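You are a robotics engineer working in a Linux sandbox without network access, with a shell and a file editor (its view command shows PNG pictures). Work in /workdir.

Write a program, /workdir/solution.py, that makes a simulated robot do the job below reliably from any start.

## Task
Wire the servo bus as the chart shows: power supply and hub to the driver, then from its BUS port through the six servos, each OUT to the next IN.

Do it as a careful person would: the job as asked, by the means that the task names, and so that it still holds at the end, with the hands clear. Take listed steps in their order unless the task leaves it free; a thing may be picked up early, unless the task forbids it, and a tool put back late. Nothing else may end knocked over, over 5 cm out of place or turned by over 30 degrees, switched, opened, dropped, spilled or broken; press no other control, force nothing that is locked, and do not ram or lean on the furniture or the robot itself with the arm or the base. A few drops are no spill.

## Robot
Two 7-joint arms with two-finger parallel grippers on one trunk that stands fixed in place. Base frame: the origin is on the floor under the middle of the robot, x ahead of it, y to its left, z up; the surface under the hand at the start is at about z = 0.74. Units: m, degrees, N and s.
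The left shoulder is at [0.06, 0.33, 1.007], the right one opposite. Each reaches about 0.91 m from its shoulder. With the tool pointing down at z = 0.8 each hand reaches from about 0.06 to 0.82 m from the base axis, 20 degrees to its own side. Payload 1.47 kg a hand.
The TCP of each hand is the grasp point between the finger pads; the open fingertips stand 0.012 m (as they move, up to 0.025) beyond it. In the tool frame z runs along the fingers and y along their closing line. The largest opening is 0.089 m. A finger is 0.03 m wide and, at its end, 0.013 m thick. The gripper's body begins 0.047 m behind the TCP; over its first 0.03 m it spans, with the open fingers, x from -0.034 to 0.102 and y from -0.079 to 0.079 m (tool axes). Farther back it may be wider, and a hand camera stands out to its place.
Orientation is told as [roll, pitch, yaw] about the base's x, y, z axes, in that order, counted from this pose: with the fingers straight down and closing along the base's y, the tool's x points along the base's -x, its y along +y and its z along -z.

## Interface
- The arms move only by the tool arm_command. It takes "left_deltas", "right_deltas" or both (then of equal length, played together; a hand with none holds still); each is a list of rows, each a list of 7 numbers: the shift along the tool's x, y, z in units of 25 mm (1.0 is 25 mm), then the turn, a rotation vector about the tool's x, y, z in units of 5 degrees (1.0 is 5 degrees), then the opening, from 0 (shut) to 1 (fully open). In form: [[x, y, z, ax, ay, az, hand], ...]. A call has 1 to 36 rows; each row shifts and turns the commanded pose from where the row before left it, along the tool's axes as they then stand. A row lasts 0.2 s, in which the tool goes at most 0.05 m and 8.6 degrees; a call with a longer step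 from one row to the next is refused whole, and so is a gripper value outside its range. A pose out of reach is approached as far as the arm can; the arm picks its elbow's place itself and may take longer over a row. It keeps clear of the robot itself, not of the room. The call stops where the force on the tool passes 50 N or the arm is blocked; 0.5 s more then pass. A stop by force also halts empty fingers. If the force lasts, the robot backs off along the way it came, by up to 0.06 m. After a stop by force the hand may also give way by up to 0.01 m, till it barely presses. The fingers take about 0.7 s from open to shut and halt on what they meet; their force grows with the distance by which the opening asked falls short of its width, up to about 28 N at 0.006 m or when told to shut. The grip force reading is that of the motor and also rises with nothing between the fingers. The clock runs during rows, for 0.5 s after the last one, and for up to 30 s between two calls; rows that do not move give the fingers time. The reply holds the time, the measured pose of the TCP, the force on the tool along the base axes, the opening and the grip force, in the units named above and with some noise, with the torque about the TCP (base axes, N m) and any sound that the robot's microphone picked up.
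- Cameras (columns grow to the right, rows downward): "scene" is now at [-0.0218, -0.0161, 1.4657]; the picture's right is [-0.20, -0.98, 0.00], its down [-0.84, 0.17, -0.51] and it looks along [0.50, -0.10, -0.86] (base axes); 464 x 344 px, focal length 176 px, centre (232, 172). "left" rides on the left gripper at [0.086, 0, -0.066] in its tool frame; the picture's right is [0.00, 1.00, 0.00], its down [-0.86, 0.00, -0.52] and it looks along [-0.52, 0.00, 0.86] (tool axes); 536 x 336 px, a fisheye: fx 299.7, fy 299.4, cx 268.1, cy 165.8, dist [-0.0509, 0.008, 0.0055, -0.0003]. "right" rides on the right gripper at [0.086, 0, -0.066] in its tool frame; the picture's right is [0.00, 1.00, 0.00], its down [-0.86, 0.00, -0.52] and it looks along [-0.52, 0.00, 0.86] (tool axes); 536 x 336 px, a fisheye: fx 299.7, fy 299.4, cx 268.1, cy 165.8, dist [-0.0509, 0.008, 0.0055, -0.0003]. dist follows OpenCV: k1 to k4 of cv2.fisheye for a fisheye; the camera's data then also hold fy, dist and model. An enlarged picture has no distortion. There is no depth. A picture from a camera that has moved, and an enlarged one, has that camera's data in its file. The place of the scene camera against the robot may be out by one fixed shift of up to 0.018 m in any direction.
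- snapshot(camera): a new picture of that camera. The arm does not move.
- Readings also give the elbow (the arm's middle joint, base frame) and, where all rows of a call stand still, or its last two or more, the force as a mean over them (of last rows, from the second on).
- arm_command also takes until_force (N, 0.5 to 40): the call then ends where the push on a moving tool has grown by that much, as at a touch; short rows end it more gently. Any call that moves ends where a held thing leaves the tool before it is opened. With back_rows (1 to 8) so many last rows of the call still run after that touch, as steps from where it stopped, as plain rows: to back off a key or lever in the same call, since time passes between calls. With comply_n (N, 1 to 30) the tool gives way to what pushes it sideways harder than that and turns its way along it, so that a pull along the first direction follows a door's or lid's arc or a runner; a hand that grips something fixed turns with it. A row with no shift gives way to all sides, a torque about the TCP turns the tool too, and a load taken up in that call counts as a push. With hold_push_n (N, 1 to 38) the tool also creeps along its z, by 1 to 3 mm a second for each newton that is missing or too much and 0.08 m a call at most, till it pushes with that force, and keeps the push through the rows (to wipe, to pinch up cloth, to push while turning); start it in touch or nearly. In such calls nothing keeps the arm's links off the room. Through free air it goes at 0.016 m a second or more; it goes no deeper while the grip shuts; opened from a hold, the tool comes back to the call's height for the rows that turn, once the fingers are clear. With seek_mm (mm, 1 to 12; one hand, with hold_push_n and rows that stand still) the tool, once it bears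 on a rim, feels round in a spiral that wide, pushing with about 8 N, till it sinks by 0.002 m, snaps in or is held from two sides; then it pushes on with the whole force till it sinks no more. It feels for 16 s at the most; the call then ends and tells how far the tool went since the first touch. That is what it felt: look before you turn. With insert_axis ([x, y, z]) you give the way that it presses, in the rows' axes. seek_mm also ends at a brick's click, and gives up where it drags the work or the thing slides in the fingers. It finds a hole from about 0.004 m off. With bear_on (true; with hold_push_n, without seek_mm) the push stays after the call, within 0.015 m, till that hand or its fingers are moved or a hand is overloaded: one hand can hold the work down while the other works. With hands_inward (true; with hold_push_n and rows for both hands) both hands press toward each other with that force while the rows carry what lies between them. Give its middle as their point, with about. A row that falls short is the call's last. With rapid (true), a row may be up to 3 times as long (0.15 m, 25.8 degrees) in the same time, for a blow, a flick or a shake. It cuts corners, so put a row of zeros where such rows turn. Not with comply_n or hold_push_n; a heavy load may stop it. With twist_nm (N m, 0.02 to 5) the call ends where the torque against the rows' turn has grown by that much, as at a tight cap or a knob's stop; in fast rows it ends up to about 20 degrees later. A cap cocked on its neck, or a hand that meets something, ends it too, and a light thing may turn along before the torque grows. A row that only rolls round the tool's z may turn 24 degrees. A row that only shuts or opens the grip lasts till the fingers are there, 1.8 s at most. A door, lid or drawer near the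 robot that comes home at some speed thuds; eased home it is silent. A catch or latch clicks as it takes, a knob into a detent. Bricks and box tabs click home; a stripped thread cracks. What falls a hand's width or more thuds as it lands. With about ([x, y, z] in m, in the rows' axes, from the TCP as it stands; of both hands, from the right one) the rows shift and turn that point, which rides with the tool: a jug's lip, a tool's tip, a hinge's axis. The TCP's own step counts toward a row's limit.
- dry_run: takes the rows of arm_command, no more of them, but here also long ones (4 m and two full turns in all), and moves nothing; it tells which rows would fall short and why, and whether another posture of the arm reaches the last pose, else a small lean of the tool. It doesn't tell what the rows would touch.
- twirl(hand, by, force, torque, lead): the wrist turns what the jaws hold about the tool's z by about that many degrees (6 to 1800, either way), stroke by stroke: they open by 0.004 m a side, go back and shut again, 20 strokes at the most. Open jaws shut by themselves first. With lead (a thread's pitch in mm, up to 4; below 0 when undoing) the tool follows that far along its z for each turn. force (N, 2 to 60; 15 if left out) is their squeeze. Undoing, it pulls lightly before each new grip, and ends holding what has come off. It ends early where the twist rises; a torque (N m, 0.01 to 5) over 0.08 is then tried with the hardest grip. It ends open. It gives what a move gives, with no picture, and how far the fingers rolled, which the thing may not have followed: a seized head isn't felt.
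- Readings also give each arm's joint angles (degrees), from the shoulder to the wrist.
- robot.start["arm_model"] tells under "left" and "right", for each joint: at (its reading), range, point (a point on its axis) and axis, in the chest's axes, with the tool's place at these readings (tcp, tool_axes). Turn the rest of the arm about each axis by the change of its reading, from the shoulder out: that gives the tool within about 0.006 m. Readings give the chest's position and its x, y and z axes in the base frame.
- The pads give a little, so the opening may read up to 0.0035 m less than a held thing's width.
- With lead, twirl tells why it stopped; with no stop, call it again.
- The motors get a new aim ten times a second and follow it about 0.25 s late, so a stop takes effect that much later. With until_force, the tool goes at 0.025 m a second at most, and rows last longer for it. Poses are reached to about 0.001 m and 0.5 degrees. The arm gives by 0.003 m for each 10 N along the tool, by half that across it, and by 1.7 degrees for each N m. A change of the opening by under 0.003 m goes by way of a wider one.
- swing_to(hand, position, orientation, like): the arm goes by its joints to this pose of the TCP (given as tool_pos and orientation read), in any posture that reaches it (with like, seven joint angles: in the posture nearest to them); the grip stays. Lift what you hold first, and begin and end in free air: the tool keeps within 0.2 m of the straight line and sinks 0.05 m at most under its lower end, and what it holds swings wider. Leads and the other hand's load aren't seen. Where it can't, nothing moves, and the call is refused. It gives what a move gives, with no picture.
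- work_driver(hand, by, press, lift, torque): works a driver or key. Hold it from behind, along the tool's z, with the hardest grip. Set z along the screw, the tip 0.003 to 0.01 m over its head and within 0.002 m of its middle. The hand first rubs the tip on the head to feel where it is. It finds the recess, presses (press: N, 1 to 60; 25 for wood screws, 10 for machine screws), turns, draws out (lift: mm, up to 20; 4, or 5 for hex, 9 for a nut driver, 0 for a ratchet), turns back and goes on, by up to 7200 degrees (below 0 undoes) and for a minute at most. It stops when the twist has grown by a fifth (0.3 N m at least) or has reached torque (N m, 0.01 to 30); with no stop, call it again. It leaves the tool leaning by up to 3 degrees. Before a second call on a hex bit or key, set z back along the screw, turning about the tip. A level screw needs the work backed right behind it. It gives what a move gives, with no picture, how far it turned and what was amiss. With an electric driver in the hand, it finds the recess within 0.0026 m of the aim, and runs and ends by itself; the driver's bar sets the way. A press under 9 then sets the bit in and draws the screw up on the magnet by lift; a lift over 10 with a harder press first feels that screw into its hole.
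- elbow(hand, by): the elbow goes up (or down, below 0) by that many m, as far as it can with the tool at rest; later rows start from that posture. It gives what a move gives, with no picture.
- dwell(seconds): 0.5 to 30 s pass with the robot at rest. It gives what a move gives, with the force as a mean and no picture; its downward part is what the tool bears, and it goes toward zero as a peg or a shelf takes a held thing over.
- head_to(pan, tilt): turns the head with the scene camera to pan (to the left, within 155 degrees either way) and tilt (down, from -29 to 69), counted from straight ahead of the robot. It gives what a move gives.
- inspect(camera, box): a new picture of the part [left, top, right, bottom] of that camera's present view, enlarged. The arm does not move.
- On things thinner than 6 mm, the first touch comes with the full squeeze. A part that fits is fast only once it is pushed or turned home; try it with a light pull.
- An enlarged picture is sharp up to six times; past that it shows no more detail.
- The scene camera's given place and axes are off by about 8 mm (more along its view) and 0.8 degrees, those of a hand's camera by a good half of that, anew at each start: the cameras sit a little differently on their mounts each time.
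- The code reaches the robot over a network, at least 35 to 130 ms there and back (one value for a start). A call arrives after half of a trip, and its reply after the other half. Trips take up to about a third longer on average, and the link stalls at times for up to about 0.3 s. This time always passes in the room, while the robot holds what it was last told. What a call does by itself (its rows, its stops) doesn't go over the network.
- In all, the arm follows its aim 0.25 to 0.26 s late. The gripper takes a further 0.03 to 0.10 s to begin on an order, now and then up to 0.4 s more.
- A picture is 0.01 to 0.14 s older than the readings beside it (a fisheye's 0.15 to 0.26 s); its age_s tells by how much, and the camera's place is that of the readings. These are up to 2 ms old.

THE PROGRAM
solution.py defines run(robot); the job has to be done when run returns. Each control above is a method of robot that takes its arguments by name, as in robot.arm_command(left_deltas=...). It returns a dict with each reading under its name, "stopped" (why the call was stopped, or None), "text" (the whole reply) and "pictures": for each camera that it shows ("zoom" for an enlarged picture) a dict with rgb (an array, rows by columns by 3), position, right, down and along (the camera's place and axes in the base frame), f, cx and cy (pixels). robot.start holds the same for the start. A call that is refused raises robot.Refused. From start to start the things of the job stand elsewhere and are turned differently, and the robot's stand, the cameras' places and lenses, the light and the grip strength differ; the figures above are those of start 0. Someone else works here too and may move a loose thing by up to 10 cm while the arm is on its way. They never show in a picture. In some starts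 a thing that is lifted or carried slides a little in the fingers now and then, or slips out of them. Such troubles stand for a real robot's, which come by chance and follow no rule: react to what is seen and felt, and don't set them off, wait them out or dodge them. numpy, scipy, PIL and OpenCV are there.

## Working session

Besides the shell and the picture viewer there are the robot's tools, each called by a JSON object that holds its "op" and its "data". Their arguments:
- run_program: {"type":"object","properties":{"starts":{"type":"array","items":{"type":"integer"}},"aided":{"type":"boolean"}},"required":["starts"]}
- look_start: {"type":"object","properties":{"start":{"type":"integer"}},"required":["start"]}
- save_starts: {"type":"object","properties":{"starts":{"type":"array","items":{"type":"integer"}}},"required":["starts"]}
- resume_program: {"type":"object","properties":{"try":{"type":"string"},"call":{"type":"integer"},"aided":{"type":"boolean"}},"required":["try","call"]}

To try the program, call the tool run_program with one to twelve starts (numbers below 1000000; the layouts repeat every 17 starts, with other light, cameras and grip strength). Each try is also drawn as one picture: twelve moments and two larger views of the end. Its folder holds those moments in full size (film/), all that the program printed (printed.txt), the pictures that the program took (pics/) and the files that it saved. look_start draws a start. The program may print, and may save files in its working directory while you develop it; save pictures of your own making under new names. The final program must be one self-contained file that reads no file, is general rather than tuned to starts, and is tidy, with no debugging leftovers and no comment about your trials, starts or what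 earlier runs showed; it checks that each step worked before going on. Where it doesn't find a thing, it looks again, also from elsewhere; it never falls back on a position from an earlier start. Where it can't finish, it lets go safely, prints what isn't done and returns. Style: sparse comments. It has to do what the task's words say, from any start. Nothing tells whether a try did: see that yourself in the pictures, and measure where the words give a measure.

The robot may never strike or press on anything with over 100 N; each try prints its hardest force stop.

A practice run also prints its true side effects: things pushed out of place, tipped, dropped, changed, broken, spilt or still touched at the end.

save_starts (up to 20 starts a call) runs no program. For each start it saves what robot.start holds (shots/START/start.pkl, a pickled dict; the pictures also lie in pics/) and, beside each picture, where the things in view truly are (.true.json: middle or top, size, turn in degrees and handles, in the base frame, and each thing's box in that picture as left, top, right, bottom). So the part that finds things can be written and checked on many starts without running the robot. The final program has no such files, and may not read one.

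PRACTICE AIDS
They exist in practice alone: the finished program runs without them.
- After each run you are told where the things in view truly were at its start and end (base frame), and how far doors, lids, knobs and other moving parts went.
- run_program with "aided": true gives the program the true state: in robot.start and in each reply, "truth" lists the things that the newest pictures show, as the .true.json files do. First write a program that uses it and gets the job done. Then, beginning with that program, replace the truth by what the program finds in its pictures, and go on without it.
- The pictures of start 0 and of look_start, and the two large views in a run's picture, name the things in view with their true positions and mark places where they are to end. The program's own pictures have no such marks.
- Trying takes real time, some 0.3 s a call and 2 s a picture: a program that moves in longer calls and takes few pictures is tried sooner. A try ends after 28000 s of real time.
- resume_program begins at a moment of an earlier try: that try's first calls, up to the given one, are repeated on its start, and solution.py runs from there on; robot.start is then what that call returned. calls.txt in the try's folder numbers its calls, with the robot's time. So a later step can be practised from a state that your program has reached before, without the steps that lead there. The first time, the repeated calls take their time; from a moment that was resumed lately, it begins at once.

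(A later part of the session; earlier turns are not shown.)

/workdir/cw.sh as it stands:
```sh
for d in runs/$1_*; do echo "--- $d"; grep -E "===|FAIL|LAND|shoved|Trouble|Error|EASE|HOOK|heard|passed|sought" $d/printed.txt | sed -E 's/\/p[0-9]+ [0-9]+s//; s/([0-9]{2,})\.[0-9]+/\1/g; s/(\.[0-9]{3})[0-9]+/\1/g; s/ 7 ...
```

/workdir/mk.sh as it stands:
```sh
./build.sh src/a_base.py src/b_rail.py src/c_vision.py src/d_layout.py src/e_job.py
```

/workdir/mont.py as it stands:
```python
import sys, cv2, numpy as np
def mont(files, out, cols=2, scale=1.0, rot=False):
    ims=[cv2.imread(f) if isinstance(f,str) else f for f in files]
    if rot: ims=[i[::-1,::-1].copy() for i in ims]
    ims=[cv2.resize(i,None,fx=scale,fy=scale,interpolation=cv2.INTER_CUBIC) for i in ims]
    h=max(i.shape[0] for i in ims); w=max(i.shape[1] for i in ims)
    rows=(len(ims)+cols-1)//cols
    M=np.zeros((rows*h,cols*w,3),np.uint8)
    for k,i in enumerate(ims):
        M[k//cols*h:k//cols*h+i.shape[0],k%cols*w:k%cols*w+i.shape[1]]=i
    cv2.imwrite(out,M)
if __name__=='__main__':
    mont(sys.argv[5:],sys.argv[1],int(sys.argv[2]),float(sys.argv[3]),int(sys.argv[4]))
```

{"op": "run_program", "data": {"starts": [142,143,151]}}

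```text
start 142: the program ran to its end; ended at 1020 s after 400 calls; force stops 0; side effects: none; picture: runs/030_start142/film.png
truly, at the start (base frame, m): power lead middle [0.514, 0.336, 0.743]; power plug middle [0.604, 0.325, 0.746], turned -112.0 degrees; power plug middle [0.586, 0.28, 0.746], turned -112.0 degrees; usb lead middle [0.511, 0.149, 0.743]; usb plug middle [0.593, 0.187, 0.746], turned -81.0 degrees; usb plug middle [0.601, 0.14, 0.746], turned -81.0 degrees; servo lead middle [0.576, 0.046, 0.743]; servo plug middle [0.644, 0.074, 0.746], turned -86.0 degrees; servo plug middle [0.647, 0.026, 0.746], turned -86.0 degrees; servo lead middle [0.565, -0.04, 0.743]; servo plug middle [0.637, -0.028, 0.746], turned -100.0 degrees; servo plug middle [0.629, -0.075, 0.746], turned -100.0 degrees; servo lead middle [0.433, -0.139, 0.743]; servo plug middle [0.488, -0.091, 0.746], turned -68.0 degrees; servo plug middle [0.506, -0.136, 0.746], turned -68.0 degrees; servo lead middle [0.523, -0.239, 0.743]
truly, at the end (base frame, m): power lead middle [0.584, 0.196, 0.757]; power plug middle [0.664, 0.27, 0.774], turned -90.0 degrees; power plug middle [0.664, 0.125, 0.774], turned -90.0 degrees; usb lead middle [0.579, 0.137, 0.759]; usb plug middle [0.664, 0.19, 0.774], turned -90.0 degrees; usb plug middle [0.663, 0.085, 0.774], turned -90.0 degrees; servo lead middle [0.594, 0.012, 0.768]; servo plug middle [0.662, 0.045, 0.774], turned -90.0 degrees; servo plug middle [0.661, -0.021, 0.774], turned -90.0 degrees; servo lead middle [0.594, -0.076, 0.768]; servo plug middle [0.662, -0.049, 0.774], turned -90.0 degrees; servo plug middle [0.662, -0.109, 0.774], turned -90.0 degrees; servo lead middle [0.432, -0.139, 0.743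]; servo plug middle [0.487, -0.091, 0.746], turned -68.0 degrees; servo plug middle [0.506, -0.136, 0.746], turned -68.0 degrees; servo lead middle [0.523, -0.239, 0.743]

start 143: the program ran to its end; ended at 1384 s after 535 calls; force stops 0; side effects: none; picture: runs/030_start143/film.png
truly, at the start (base frame, m): power lead middle [0.449, 0.305, 0.743]; power plug middle [0.524, 0.355, 0.746], turned -71.0 degrees; power plug middle [0.54, 0.31, 0.746], turned -71.0 degrees; usb lead middle [0.348, 0.186, 0.742]; usb plug middle [0.436, 0.168, 0.746], turned -118.0 degrees; usb plug middle [0.417, 0.124, 0.746], turned -117.0 degrees; servo lead middle [0.432, 0.127, 0.743]; servo plug middle [0.496, 0.163, 0.746], turned -79.0 degrees; servo plug middle [0.504, 0.115, 0.746], turned -80.0 degrees; servo lead middle [0.348, -0.036, 0.743]; servo plug middle [0.415, -0.008, 0.746], turned -86.0 degrees; servo plug middle [0.418, -0.056, 0.746], turned -86.0 degrees; servo lead middle [0.455, -0.083, 0.743]; servo plug middle [0.53, -0.068, 0.746], turned -108.0 degrees; servo plug middle [0.515, -0.114, 0.746], turned -108.0 degrees; servo lead middle [0.306, -0.193, 0.743]
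truly, at the end (base frame, m): power lead middle [0.484, 0.196, 0.758]; power plug middle [0.564, 0.27, 0.774], turned -90.0 degrees; power plug middle [0.564, 0.125, 0.774], turned -90.0 degrees; usb lead middle [0.482, 0.145, 0.756]; usb plug middle [0.564, 0.19, 0.774], turned -90.0 degrees; usb plug middle [0.563, 0.085, 0.773], turned -90.0 degrees; servo lead middle [0.495, 0.011, 0.766]; servo plug middle [0.562, 0.045, 0.775], turned -90.0 degrees; servo plug middle [0.562, -0.021, 0.774], turned -90.0 degrees; servo lead middle [0.306, -0.057, 0.743]; servo plug middle [0.369, -0.03, 0.746], turned -89.0 degrees; servo plug middle [0.38, -0.075, 0.746], turned -88.0 degrees; servo lead middle [0.496, -0.09, 0.77]; servo plug middle [0.562, -0.049, 0.774], turned -90.0 degrees; servo plug middle [0.562, -0.109, 0.774], turned -90.0 degrees; servo lead middle [0.306, -0.193, 0.743]

start 151: the program ran to its end; ended at 1220 s after 498 calls; force stops 0; side effects: none; picture: runs/030_start151/film.png
truly, at the start (base frame, m): power lead middle [0.339, 0.235, 0.743]; power plug middle [0.429, 0.251, 0.746], turned -95.0 degrees; power plug middle [0.425, 0.203, 0.746], turned -95.0 degrees; usb lead middle [0.465, 0.19, 0.743]; usb plug middle [0.556, 0.19, 0.746], turned -105.0 degrees; usb plug middle [0.544, 0.144, 0.746], turned -105.0 degrees; servo lead middle [0.452, 0.101, 0.743]; servo plug middle [0.523, 0.087, 0.746], turned -120.0 degrees; servo plug middle [0.499, 0.045, 0.746], turned -120.0 degrees; servo lead middle [0.484, -0.129, 0.743]; servo plug middle [0.533, -0.076, 0.746], turned -61.0 degrees; servo plug middle [0.556, -0.118, 0.746], turned -61.0 degrees; servo lead middle [0.341, -0.119, 0.743]; servo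 plug middle [0.411, -0.1, 0.746], turned -94.0 degrees; servo plug middle [0.408, -0.148, 0.746], turned -94.0 degrees; servo lead middle [0.419, -0.196, 0.743]
truly, at the end (base frame, m): power lead middle [0.486, 0.182, 0.76]; power plug middle [0.563, 0.269, 0.774], turned -87.0 degrees; power plug middle [0.564, 0.125, 0.774], turned -90.0 degrees; usb lead middle [0.549, 0.125, 0.768]; usb plug middle [0.563, 0.084, 0.774], turned 90.0 degrees; usb plug middle [0.564, 0.19, 0.774], turned 90.0 degrees; servo lead middle [0.495, 0.014, 0.767]; servo plug middle [0.562, 0.045, 0.774], turned -90.0 degrees; servo plug middle [0.562, -0.021, 0.774], turned -90.0 degrees; servo lead middle [0.494, -0.079, 0.769]; servo plug middle [0.562, -0.049, 0.774], turned -90.0 degrees; servo plug middle [0.562, -0.109, 0.774], turned -90.0 degrees; servo lead middle [0.341, -0.119, 0.743]; servo plug middle [0.411, -0.1, 0.746], turned -94.0 degrees; servo plug middle [0.408, -0.148, 0.746], turned -94.0 degrees; servo lead middle [0.419, -0.196, 0.743]
```

```bash
cd /workdir; ./cw.sh 030
```

```text
--- runs/030_start142
#52 plug [599 139] 8 -> [517 84];
#58 INJECT along 16;#58 fake 16; LAND 0.004; shoved -16 0.836;#70 plug [590 187] 2 -> [505 132];#84 plug [582 281] -20 -> driver DC;
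#90 INJECT along 9.7;#90 fake 9.7; LAND 0.004; shoved -9.194 0.750; front grip;#102 plug [577 276] -10 -> driver DC tries 1; tow [577 276] -10 at [553 281] -10 by [-48 12];#112 plug [539 277] -34 -> driver DC; SNAP;#131 plug [601 303] 60 -> supply OUT;
#137 INJECT along 25;#137 fake 25; LAND 0.004; shoved -24 0.685; front grip;#149 plug [585 284] 44 -> supply OUT; SNAP;#167 plug [646 25] 2 -> [505 8.833];#182 plug [503 133] 0 -> hub USB; SNAP;#201 plug [543 77] -68 -> driver USB;
#208 INJECT along 11;#208 fake 11; LAND 0.004; FAIL take;#215 plug [543 78] -66 -> driver USB tries 1; tow [543 78] -66 at [532 104] -69 by [-14 42];#229 plug [528 115] -76 -> driver USB; SNAP;#251 plug [628 -74] -10 -> [577 -118];#266 plug [613 -39] 0 -> [589 -64];#280 plug [543 45] -14 -> driver BUS;
#287 INJECT along 22;#287 fake 22; LAND 0.004; shoved -21 0.872; front grip;#299 plug [540 56] -8 -> driver BUS; SNAP;#317 plug [544 -26] -74 -> servo 1 IN;
#324 INJECT along 8.5;#324 fake 8.5; LAND 0.004; shoved -7.498 0.884; shoved 0.097 0.857; SNAP;#344 plug [596 -65] -20 -> servo 1 OUT; SNAP;#362 plug [599 -126] -46 -> servo 2 IN;
#368 INJECT along 23;#368 fake 23; LAND 0.004; shoved -22 0.888; front grip;#380 plug [604 -121] -32 -> servo 2 IN; SNAP;
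--- runs/030_start143
#52 plug [434 167] -28 -> [381 179];
#58 INJECT along 23;#58 fake 23; LAND 0.004; shoved -23 0.812;#72 plug [503 114] 10 -> [465 11];#88 plug [482 140] 28 -> [453 59];
#94 INJECT along 23;#94 fake 23; LAND 0.004; shoved -23 0.75;#106 plug [536 308] 20 -> driver DC; SNAP;#125 plug [513 304] 56 -> supply OUT;
#131 INJECT along 12;#131 fake 12; LAND 0.004; shoved -12 0.759; front grip;#143 plug [518 250] 30 -> supply OUT; SNAP;#161 plug [384 178] 16 -> hub USB;
#167 INJECT along 21;#167 fake 21; LAND 0.004; shoved -20 0.859; front grip;#179 plug [403 139] 0 -> hub USB; SNAP;#200 plug [377 59] -24 -> driver USB;
#206 INJECT along 24;#206 fake 24; LAND 0.004; FAIL take;#212 plug [381 60] -62 -> driver USB tries 1; tow [381 60] -62 at [373 118] 69 by [-12 71];#222 plug [424 45] -32 -> [465 11];#236 plug [464 10] -8 -> [477 -24];
#242 INJECT along 20;#242 fake 20; LAND 0.004; shoved -20 0.906;#254 plug [488 67] 8 -> [525 23];#268 plug [433 35] -52 -> driver USB;
#278 INJECT along 12;#278 fake 12; LAND 0.004; shoved -12 0.800; front grip;#293 plug [436 74] -32 -> driver USB; SNAP;#313 plug [482 -32] -20 -> servo 1 IN;
#319 INJECT along 25;#319 fake 25; LAND 0.004; shoved -24 0.699; front grip;#331 plug [514 -114] -18 -> [477 -125];#346 plug [417 -57] 2 -> [369 -65];
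#352 INJECT along 14;#352 fake 14; LAND 0.004; shoved -14 0.846;#365 plug [416 -8.932] 2 -> [369 -29]; FAIL take;#371 plug [416 -8.932] 2 -> [369 -29] tries 1; tow [416 -8.932] 2 at [393 -10] -0.998 by [-47 -33];#378 plug [417 -8.932] -8 -> [369 -29] tries 2;
#384 INJECT along 19;#384 fake 19; LAND 0.004; shoved -20 0.806;#398 plug [440 -40] 10 -> servo 1 IN; SNAP;#416 plug [518 53] 36 -> driver BUS;
#423 INJECT along 12;#423 fake 12; LAND 0.004; shoved -11 0.869; front grip;#435 plug [507 52] 26 -> driver BUS; SNAP;#454 plug [484 -74] -4 -> servo 1 OUT;
#460 INJECT along 19;#460 fake 19; LAND 0.004; shoved -19 0.867; front grip;#472 plug [488 -56] 0 -> servo 1 OUT; SNAP;#490 plug [505 -132] -52 -> servo 2 IN;
#496 INJECT along 24;#496 fake 24; LAND 0.004; shoved -24 0.661; FAIL take;#505 plug [505 -132] -52 -> servo 2 IN tries 1; tow [505 -132] -52 at [487 -109] -39 by [-40 24];#515 plug [461 -129] -80 -> servo 2 IN; SNAP;
--- runs/030_start151
#52 plug [494 45] -32 -> [465 -0.480];
#58 INJECT along 10;#58 fake 10; LAND 0.004; shoved -9.922 0.853;#70 plug [542 143] -14 -> [429 107];#85 plug [552 189] -10 -> [393 143];#100 plug [429 153] -4 -> [369 95]; LAND 0.018; shoved 0.448 0.838;#120 plug [425 250] -8 -> supply OUT;
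#126 INJECT along 8.5;#126 fake 8.5; LAND 0.004; shoved -8.116 0.751; front grip;#138 plug [379 169] -20 -> driver DC; SNAP;#157 plug [462 260] 54 -> supply OUT;
#163 INJECT along 22;#163 fake 22; LAND 0.004; shoved -21 0.777; front grip;#175 plug [485 268] 38 -> supply OUT; SNAP;#193 plug [482 68] 4 -> [465 43];
#199 INJECT along 22;#199 fake 22; LAND 0.004; shoved -22 0.886;#211 uncross 1;#211 plug [369 85] -90 -> [369 -48]; LAND 0.026; LAND 0.036; shoved -0.460 0.827;#235 uncross 2;#235 plug [305 25] 136 -> [393 131];#251 uncross 3;#251 plug [440 49] -100 -> [417 95];#269 uncross 4;#269 plug [344 216] 36 -> [381 239];#283 uncross 5;#283 plug [423 85] -32 -> [393 95];#298 uncross 6;#298 plug [382 218] 24 -> [405 239];#312 plug [405 239] 8 -> hub USB; SNAP;#331 plug [411 111] -86 -> driver USB;
#339 INJECT along 22;#339 fake 22; LAND 0.004; shoved -21 0.855; front grip;#353 plug [392 119] -66 -> driver USB trapped True; SNAP;#376 plug [474 36] -6 -> driver BUS;
#382 INJECT along 18;#382 fake 18; LAND 0.004; shoved -17 0.882; front grip;#394 plug [474 48] 0 -> driver BUS; SNAP;#412 plug [510 -29] -40 -> servo 1 IN;
#418 INJECT along 22;#418 fake 22; LAND 0.004; shoved -22 0.878; front grip;#430 plug [505 -29] -32 -> servo 1 IN tries 1; tow [505 -29] -32 at [485 -17] -34 by [-40 24];#440 plug [456 -15] -60 -> servo 1 IN; SNAP;#459 plug [533 -76] 28 -> servo 1 OUT; SNAP;#477 plug [555 -110] -8 -> servo 2 IN; SNAP;
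```

```bash
cd /workdir; R=runs/030_start151; python3 mont.py tmp/m.jpg 3 1.0 0 $(ls $R/*board.jpg | head -12); ls $R/*board.jpg | xargs -n1 basename | tr '\n' ' '
```

```text
d0052_board.jpg d0070_board.jpg d0085_board.jpg d0100_board.jpg d0120_board.jpg d0138_board.jpg d0157_board.jpg d0175_board.jpg d0193_board.jpg d0211_board.jpg d0235_board.jpg d0251_board.jpg d0269_board.jpg d0283_board.jpg d0298_board.jpg d0312_board.jpg d0331_board.jpg d0353_board.jpg d0376_board.jpg d0394_board.jpg d0412_board.jpg d0430_board.jpg d0440_board.jpg d0459_board.jpg d0477_board.jpg d0496_board.jpg 
```

View /workdir/tmp/m.jpg

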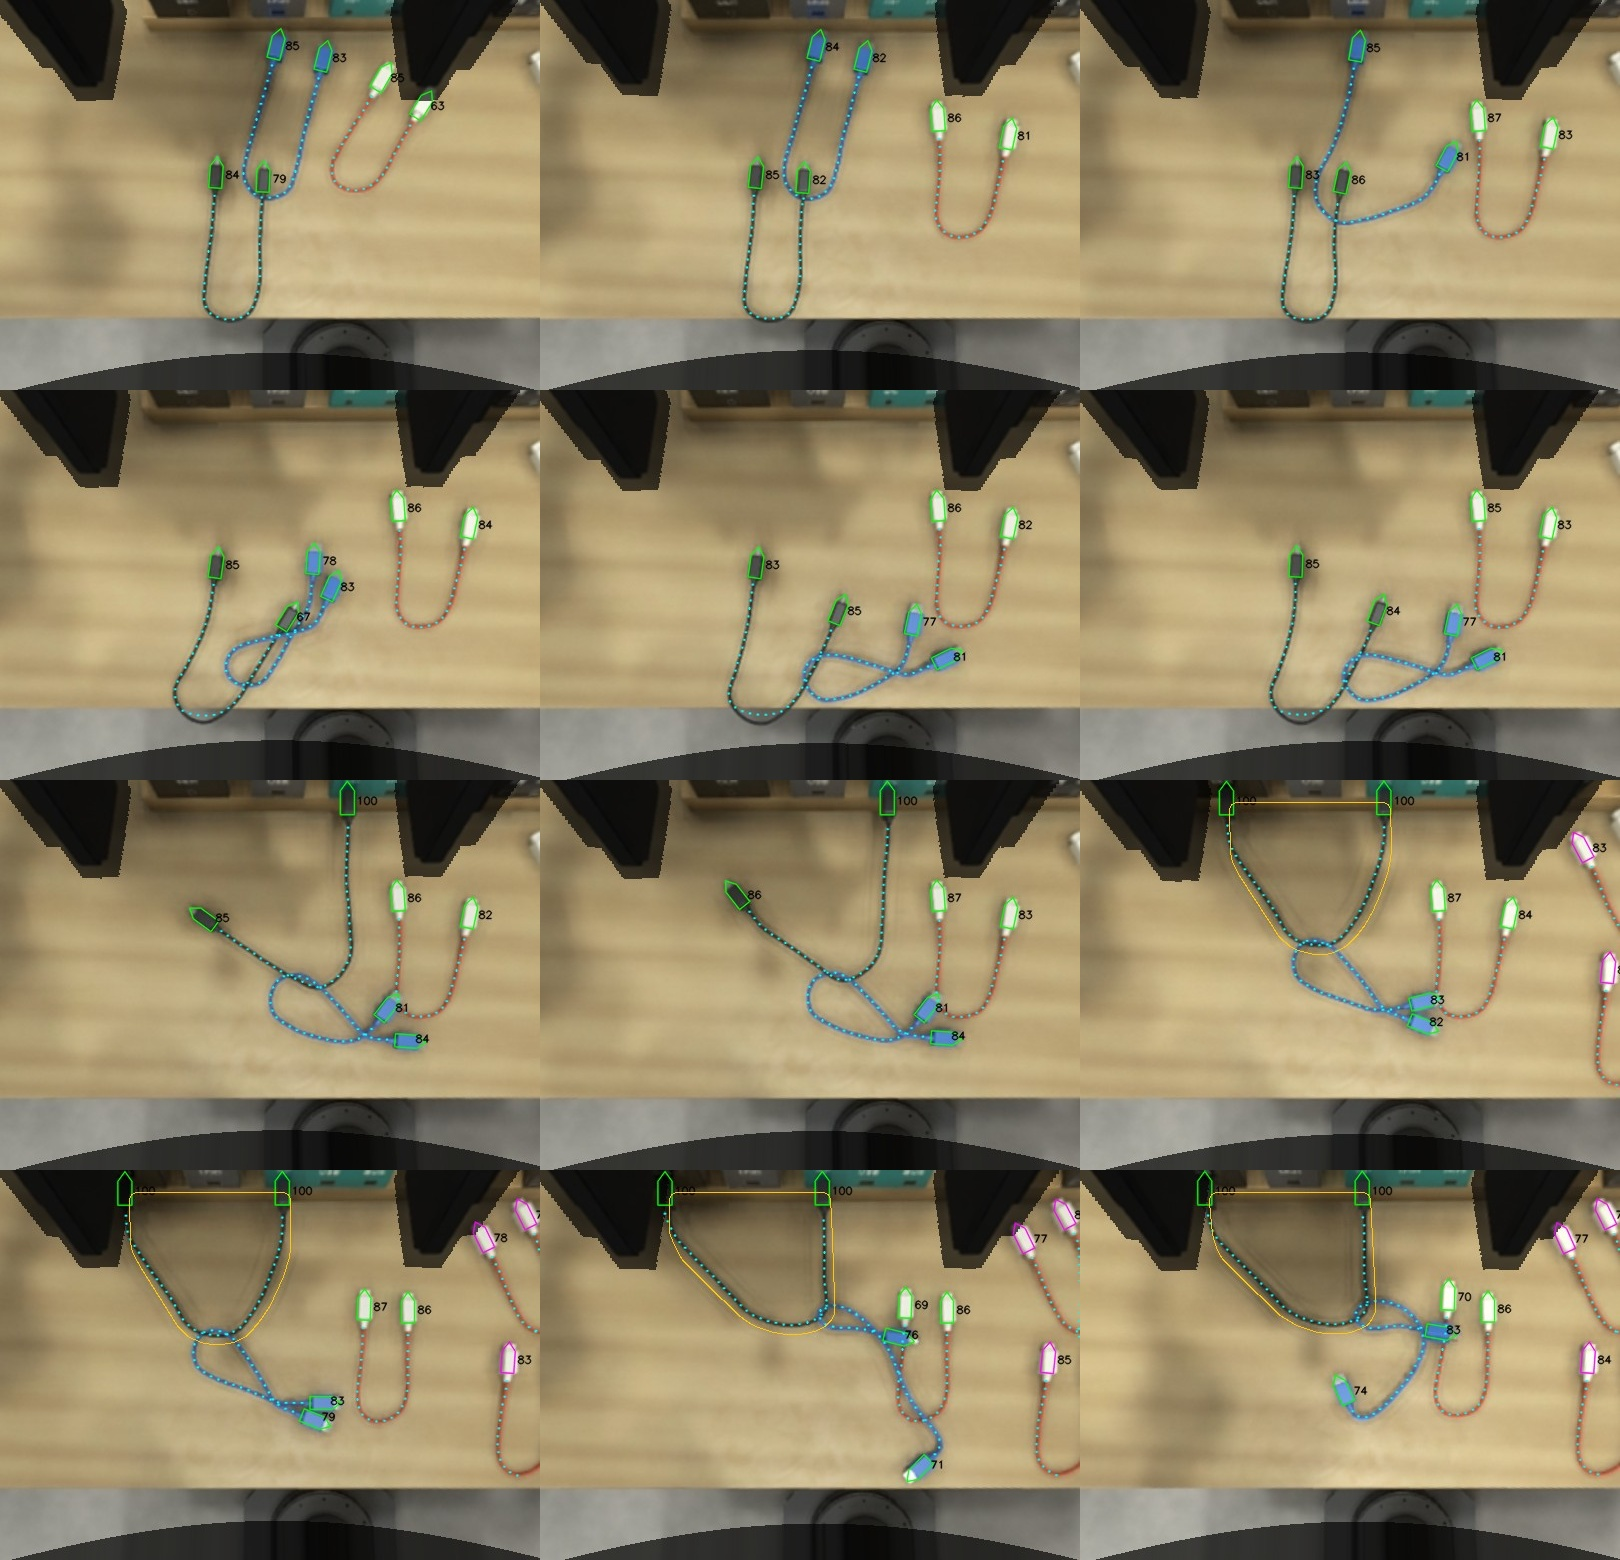

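```bash
cd /workdir; python3 - <<'E'
import glob, cv2
from mont import mont
best={}
for r in sorted(glob.glob("runs/0*_start*")):
    n=int(r[5:8]); s=int(r.split("start")[1])
    b=sorted(glob.glob(r+"/d*_board.jpg"))
    if b and n in (14,15,16,19,20,27): best[s%17]=b[0]
ims=[]
for k in sorted(best):
    im=cv2.imread(best[k])[10:340,100:]; cv2.putText(im,str(k),(5,320),0,0.9,(0,0,255),2); ims.append(im)
mont(ims,"tmp/m.jpg",4); print(sorted(best))
E
```

```text
[0, 1, 2, 3, 4, 5, 6, 7, 8, 9, 10, 11, 12, 13, 14, 15, 16]
```

View /workdir/tmp/m.jpg

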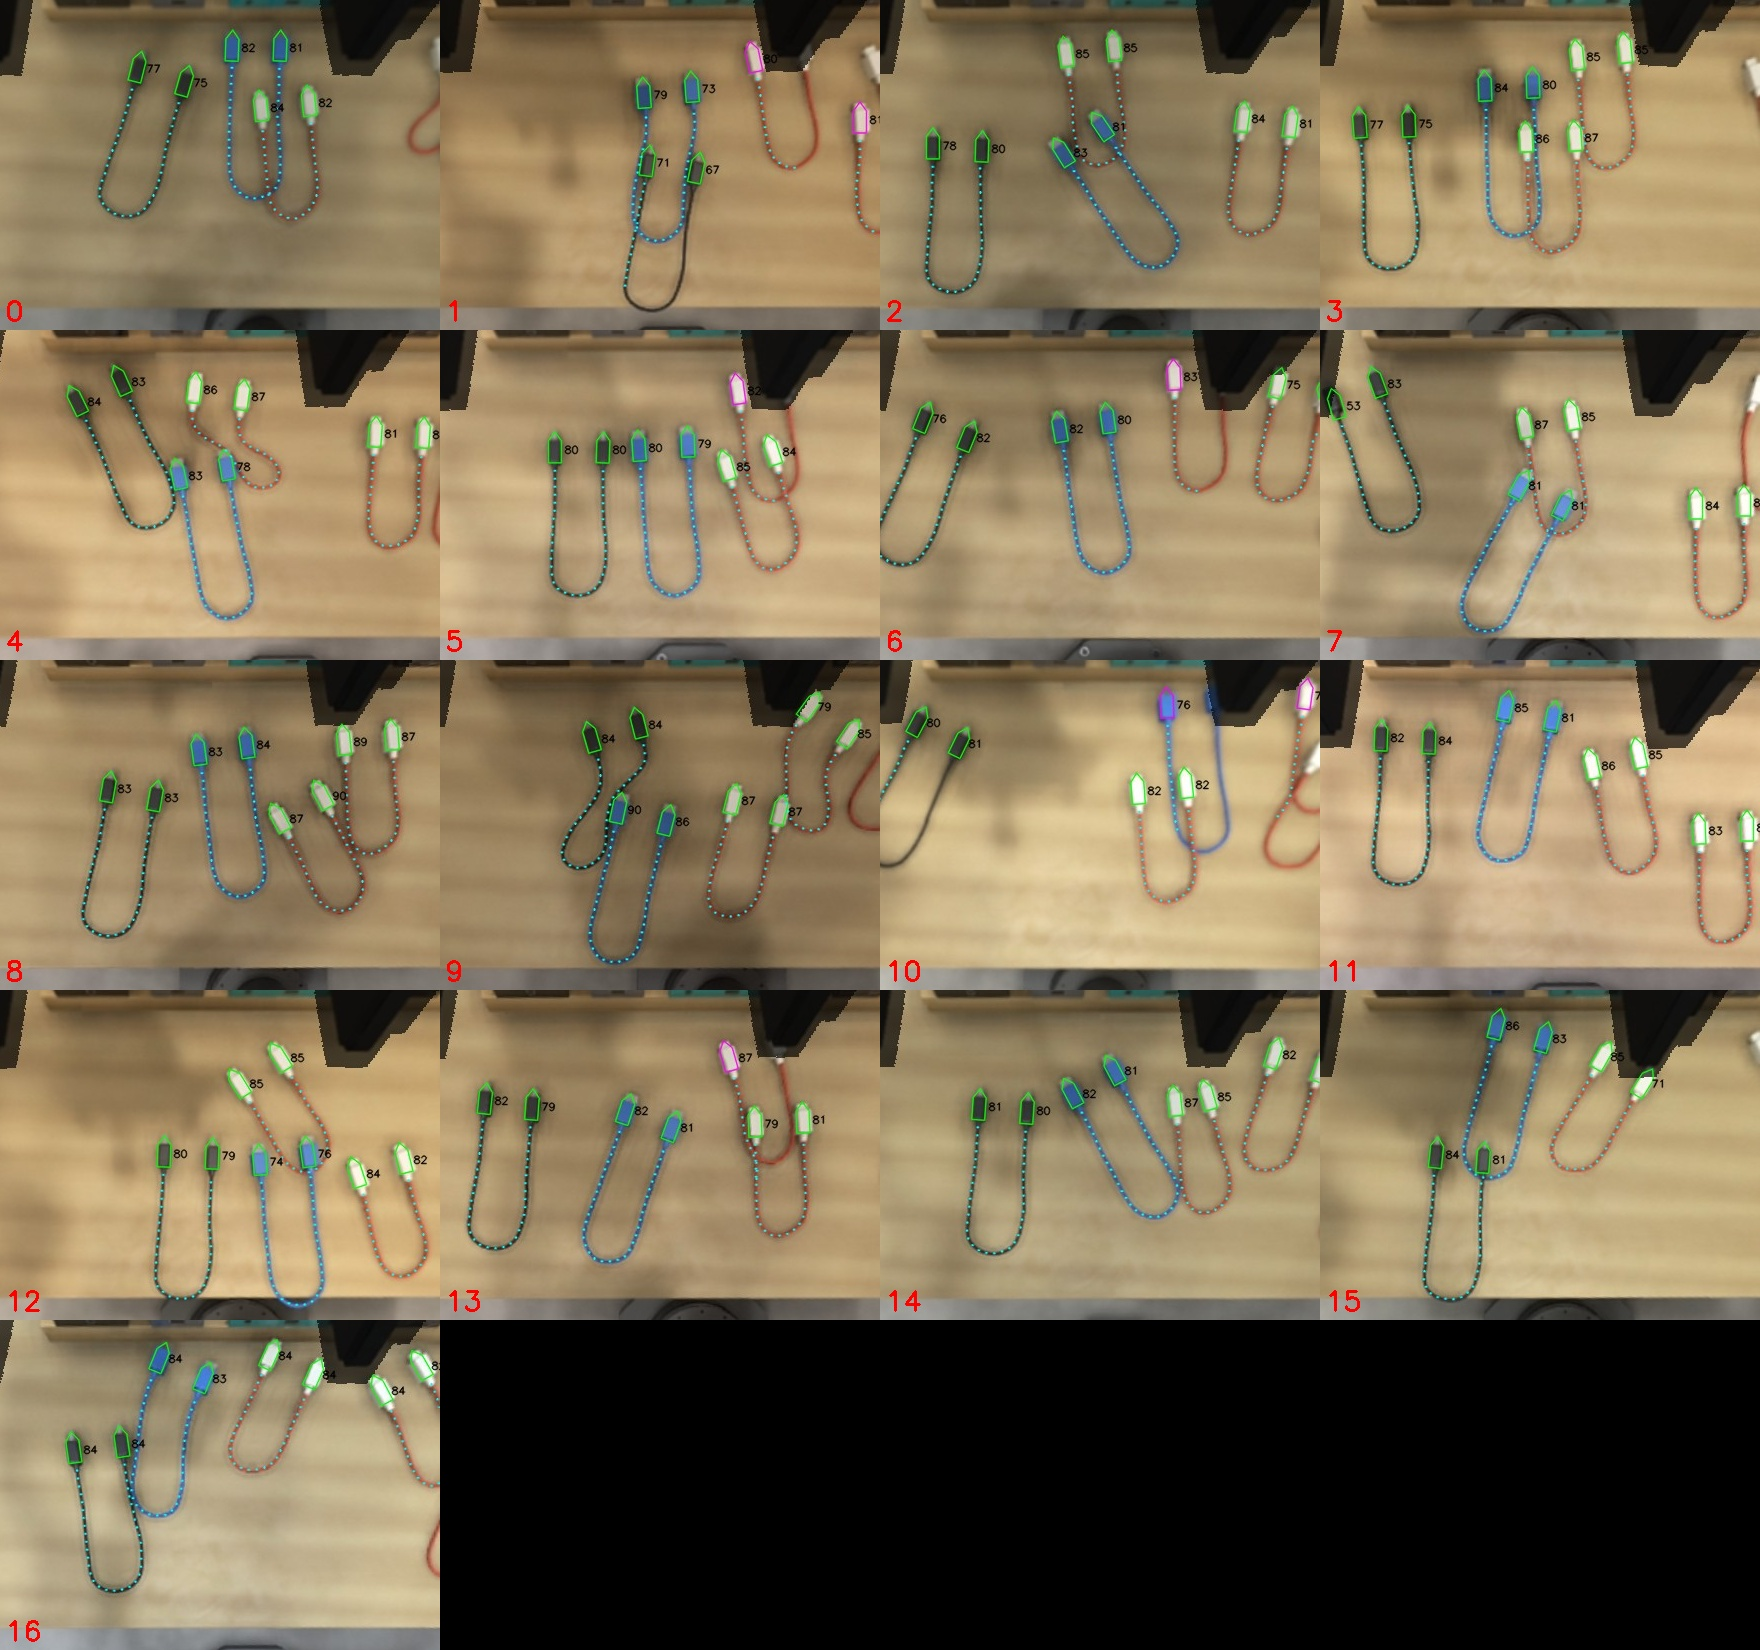

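```bash
cd /workdir; ./mk.sh
```

```text
(no output)
```

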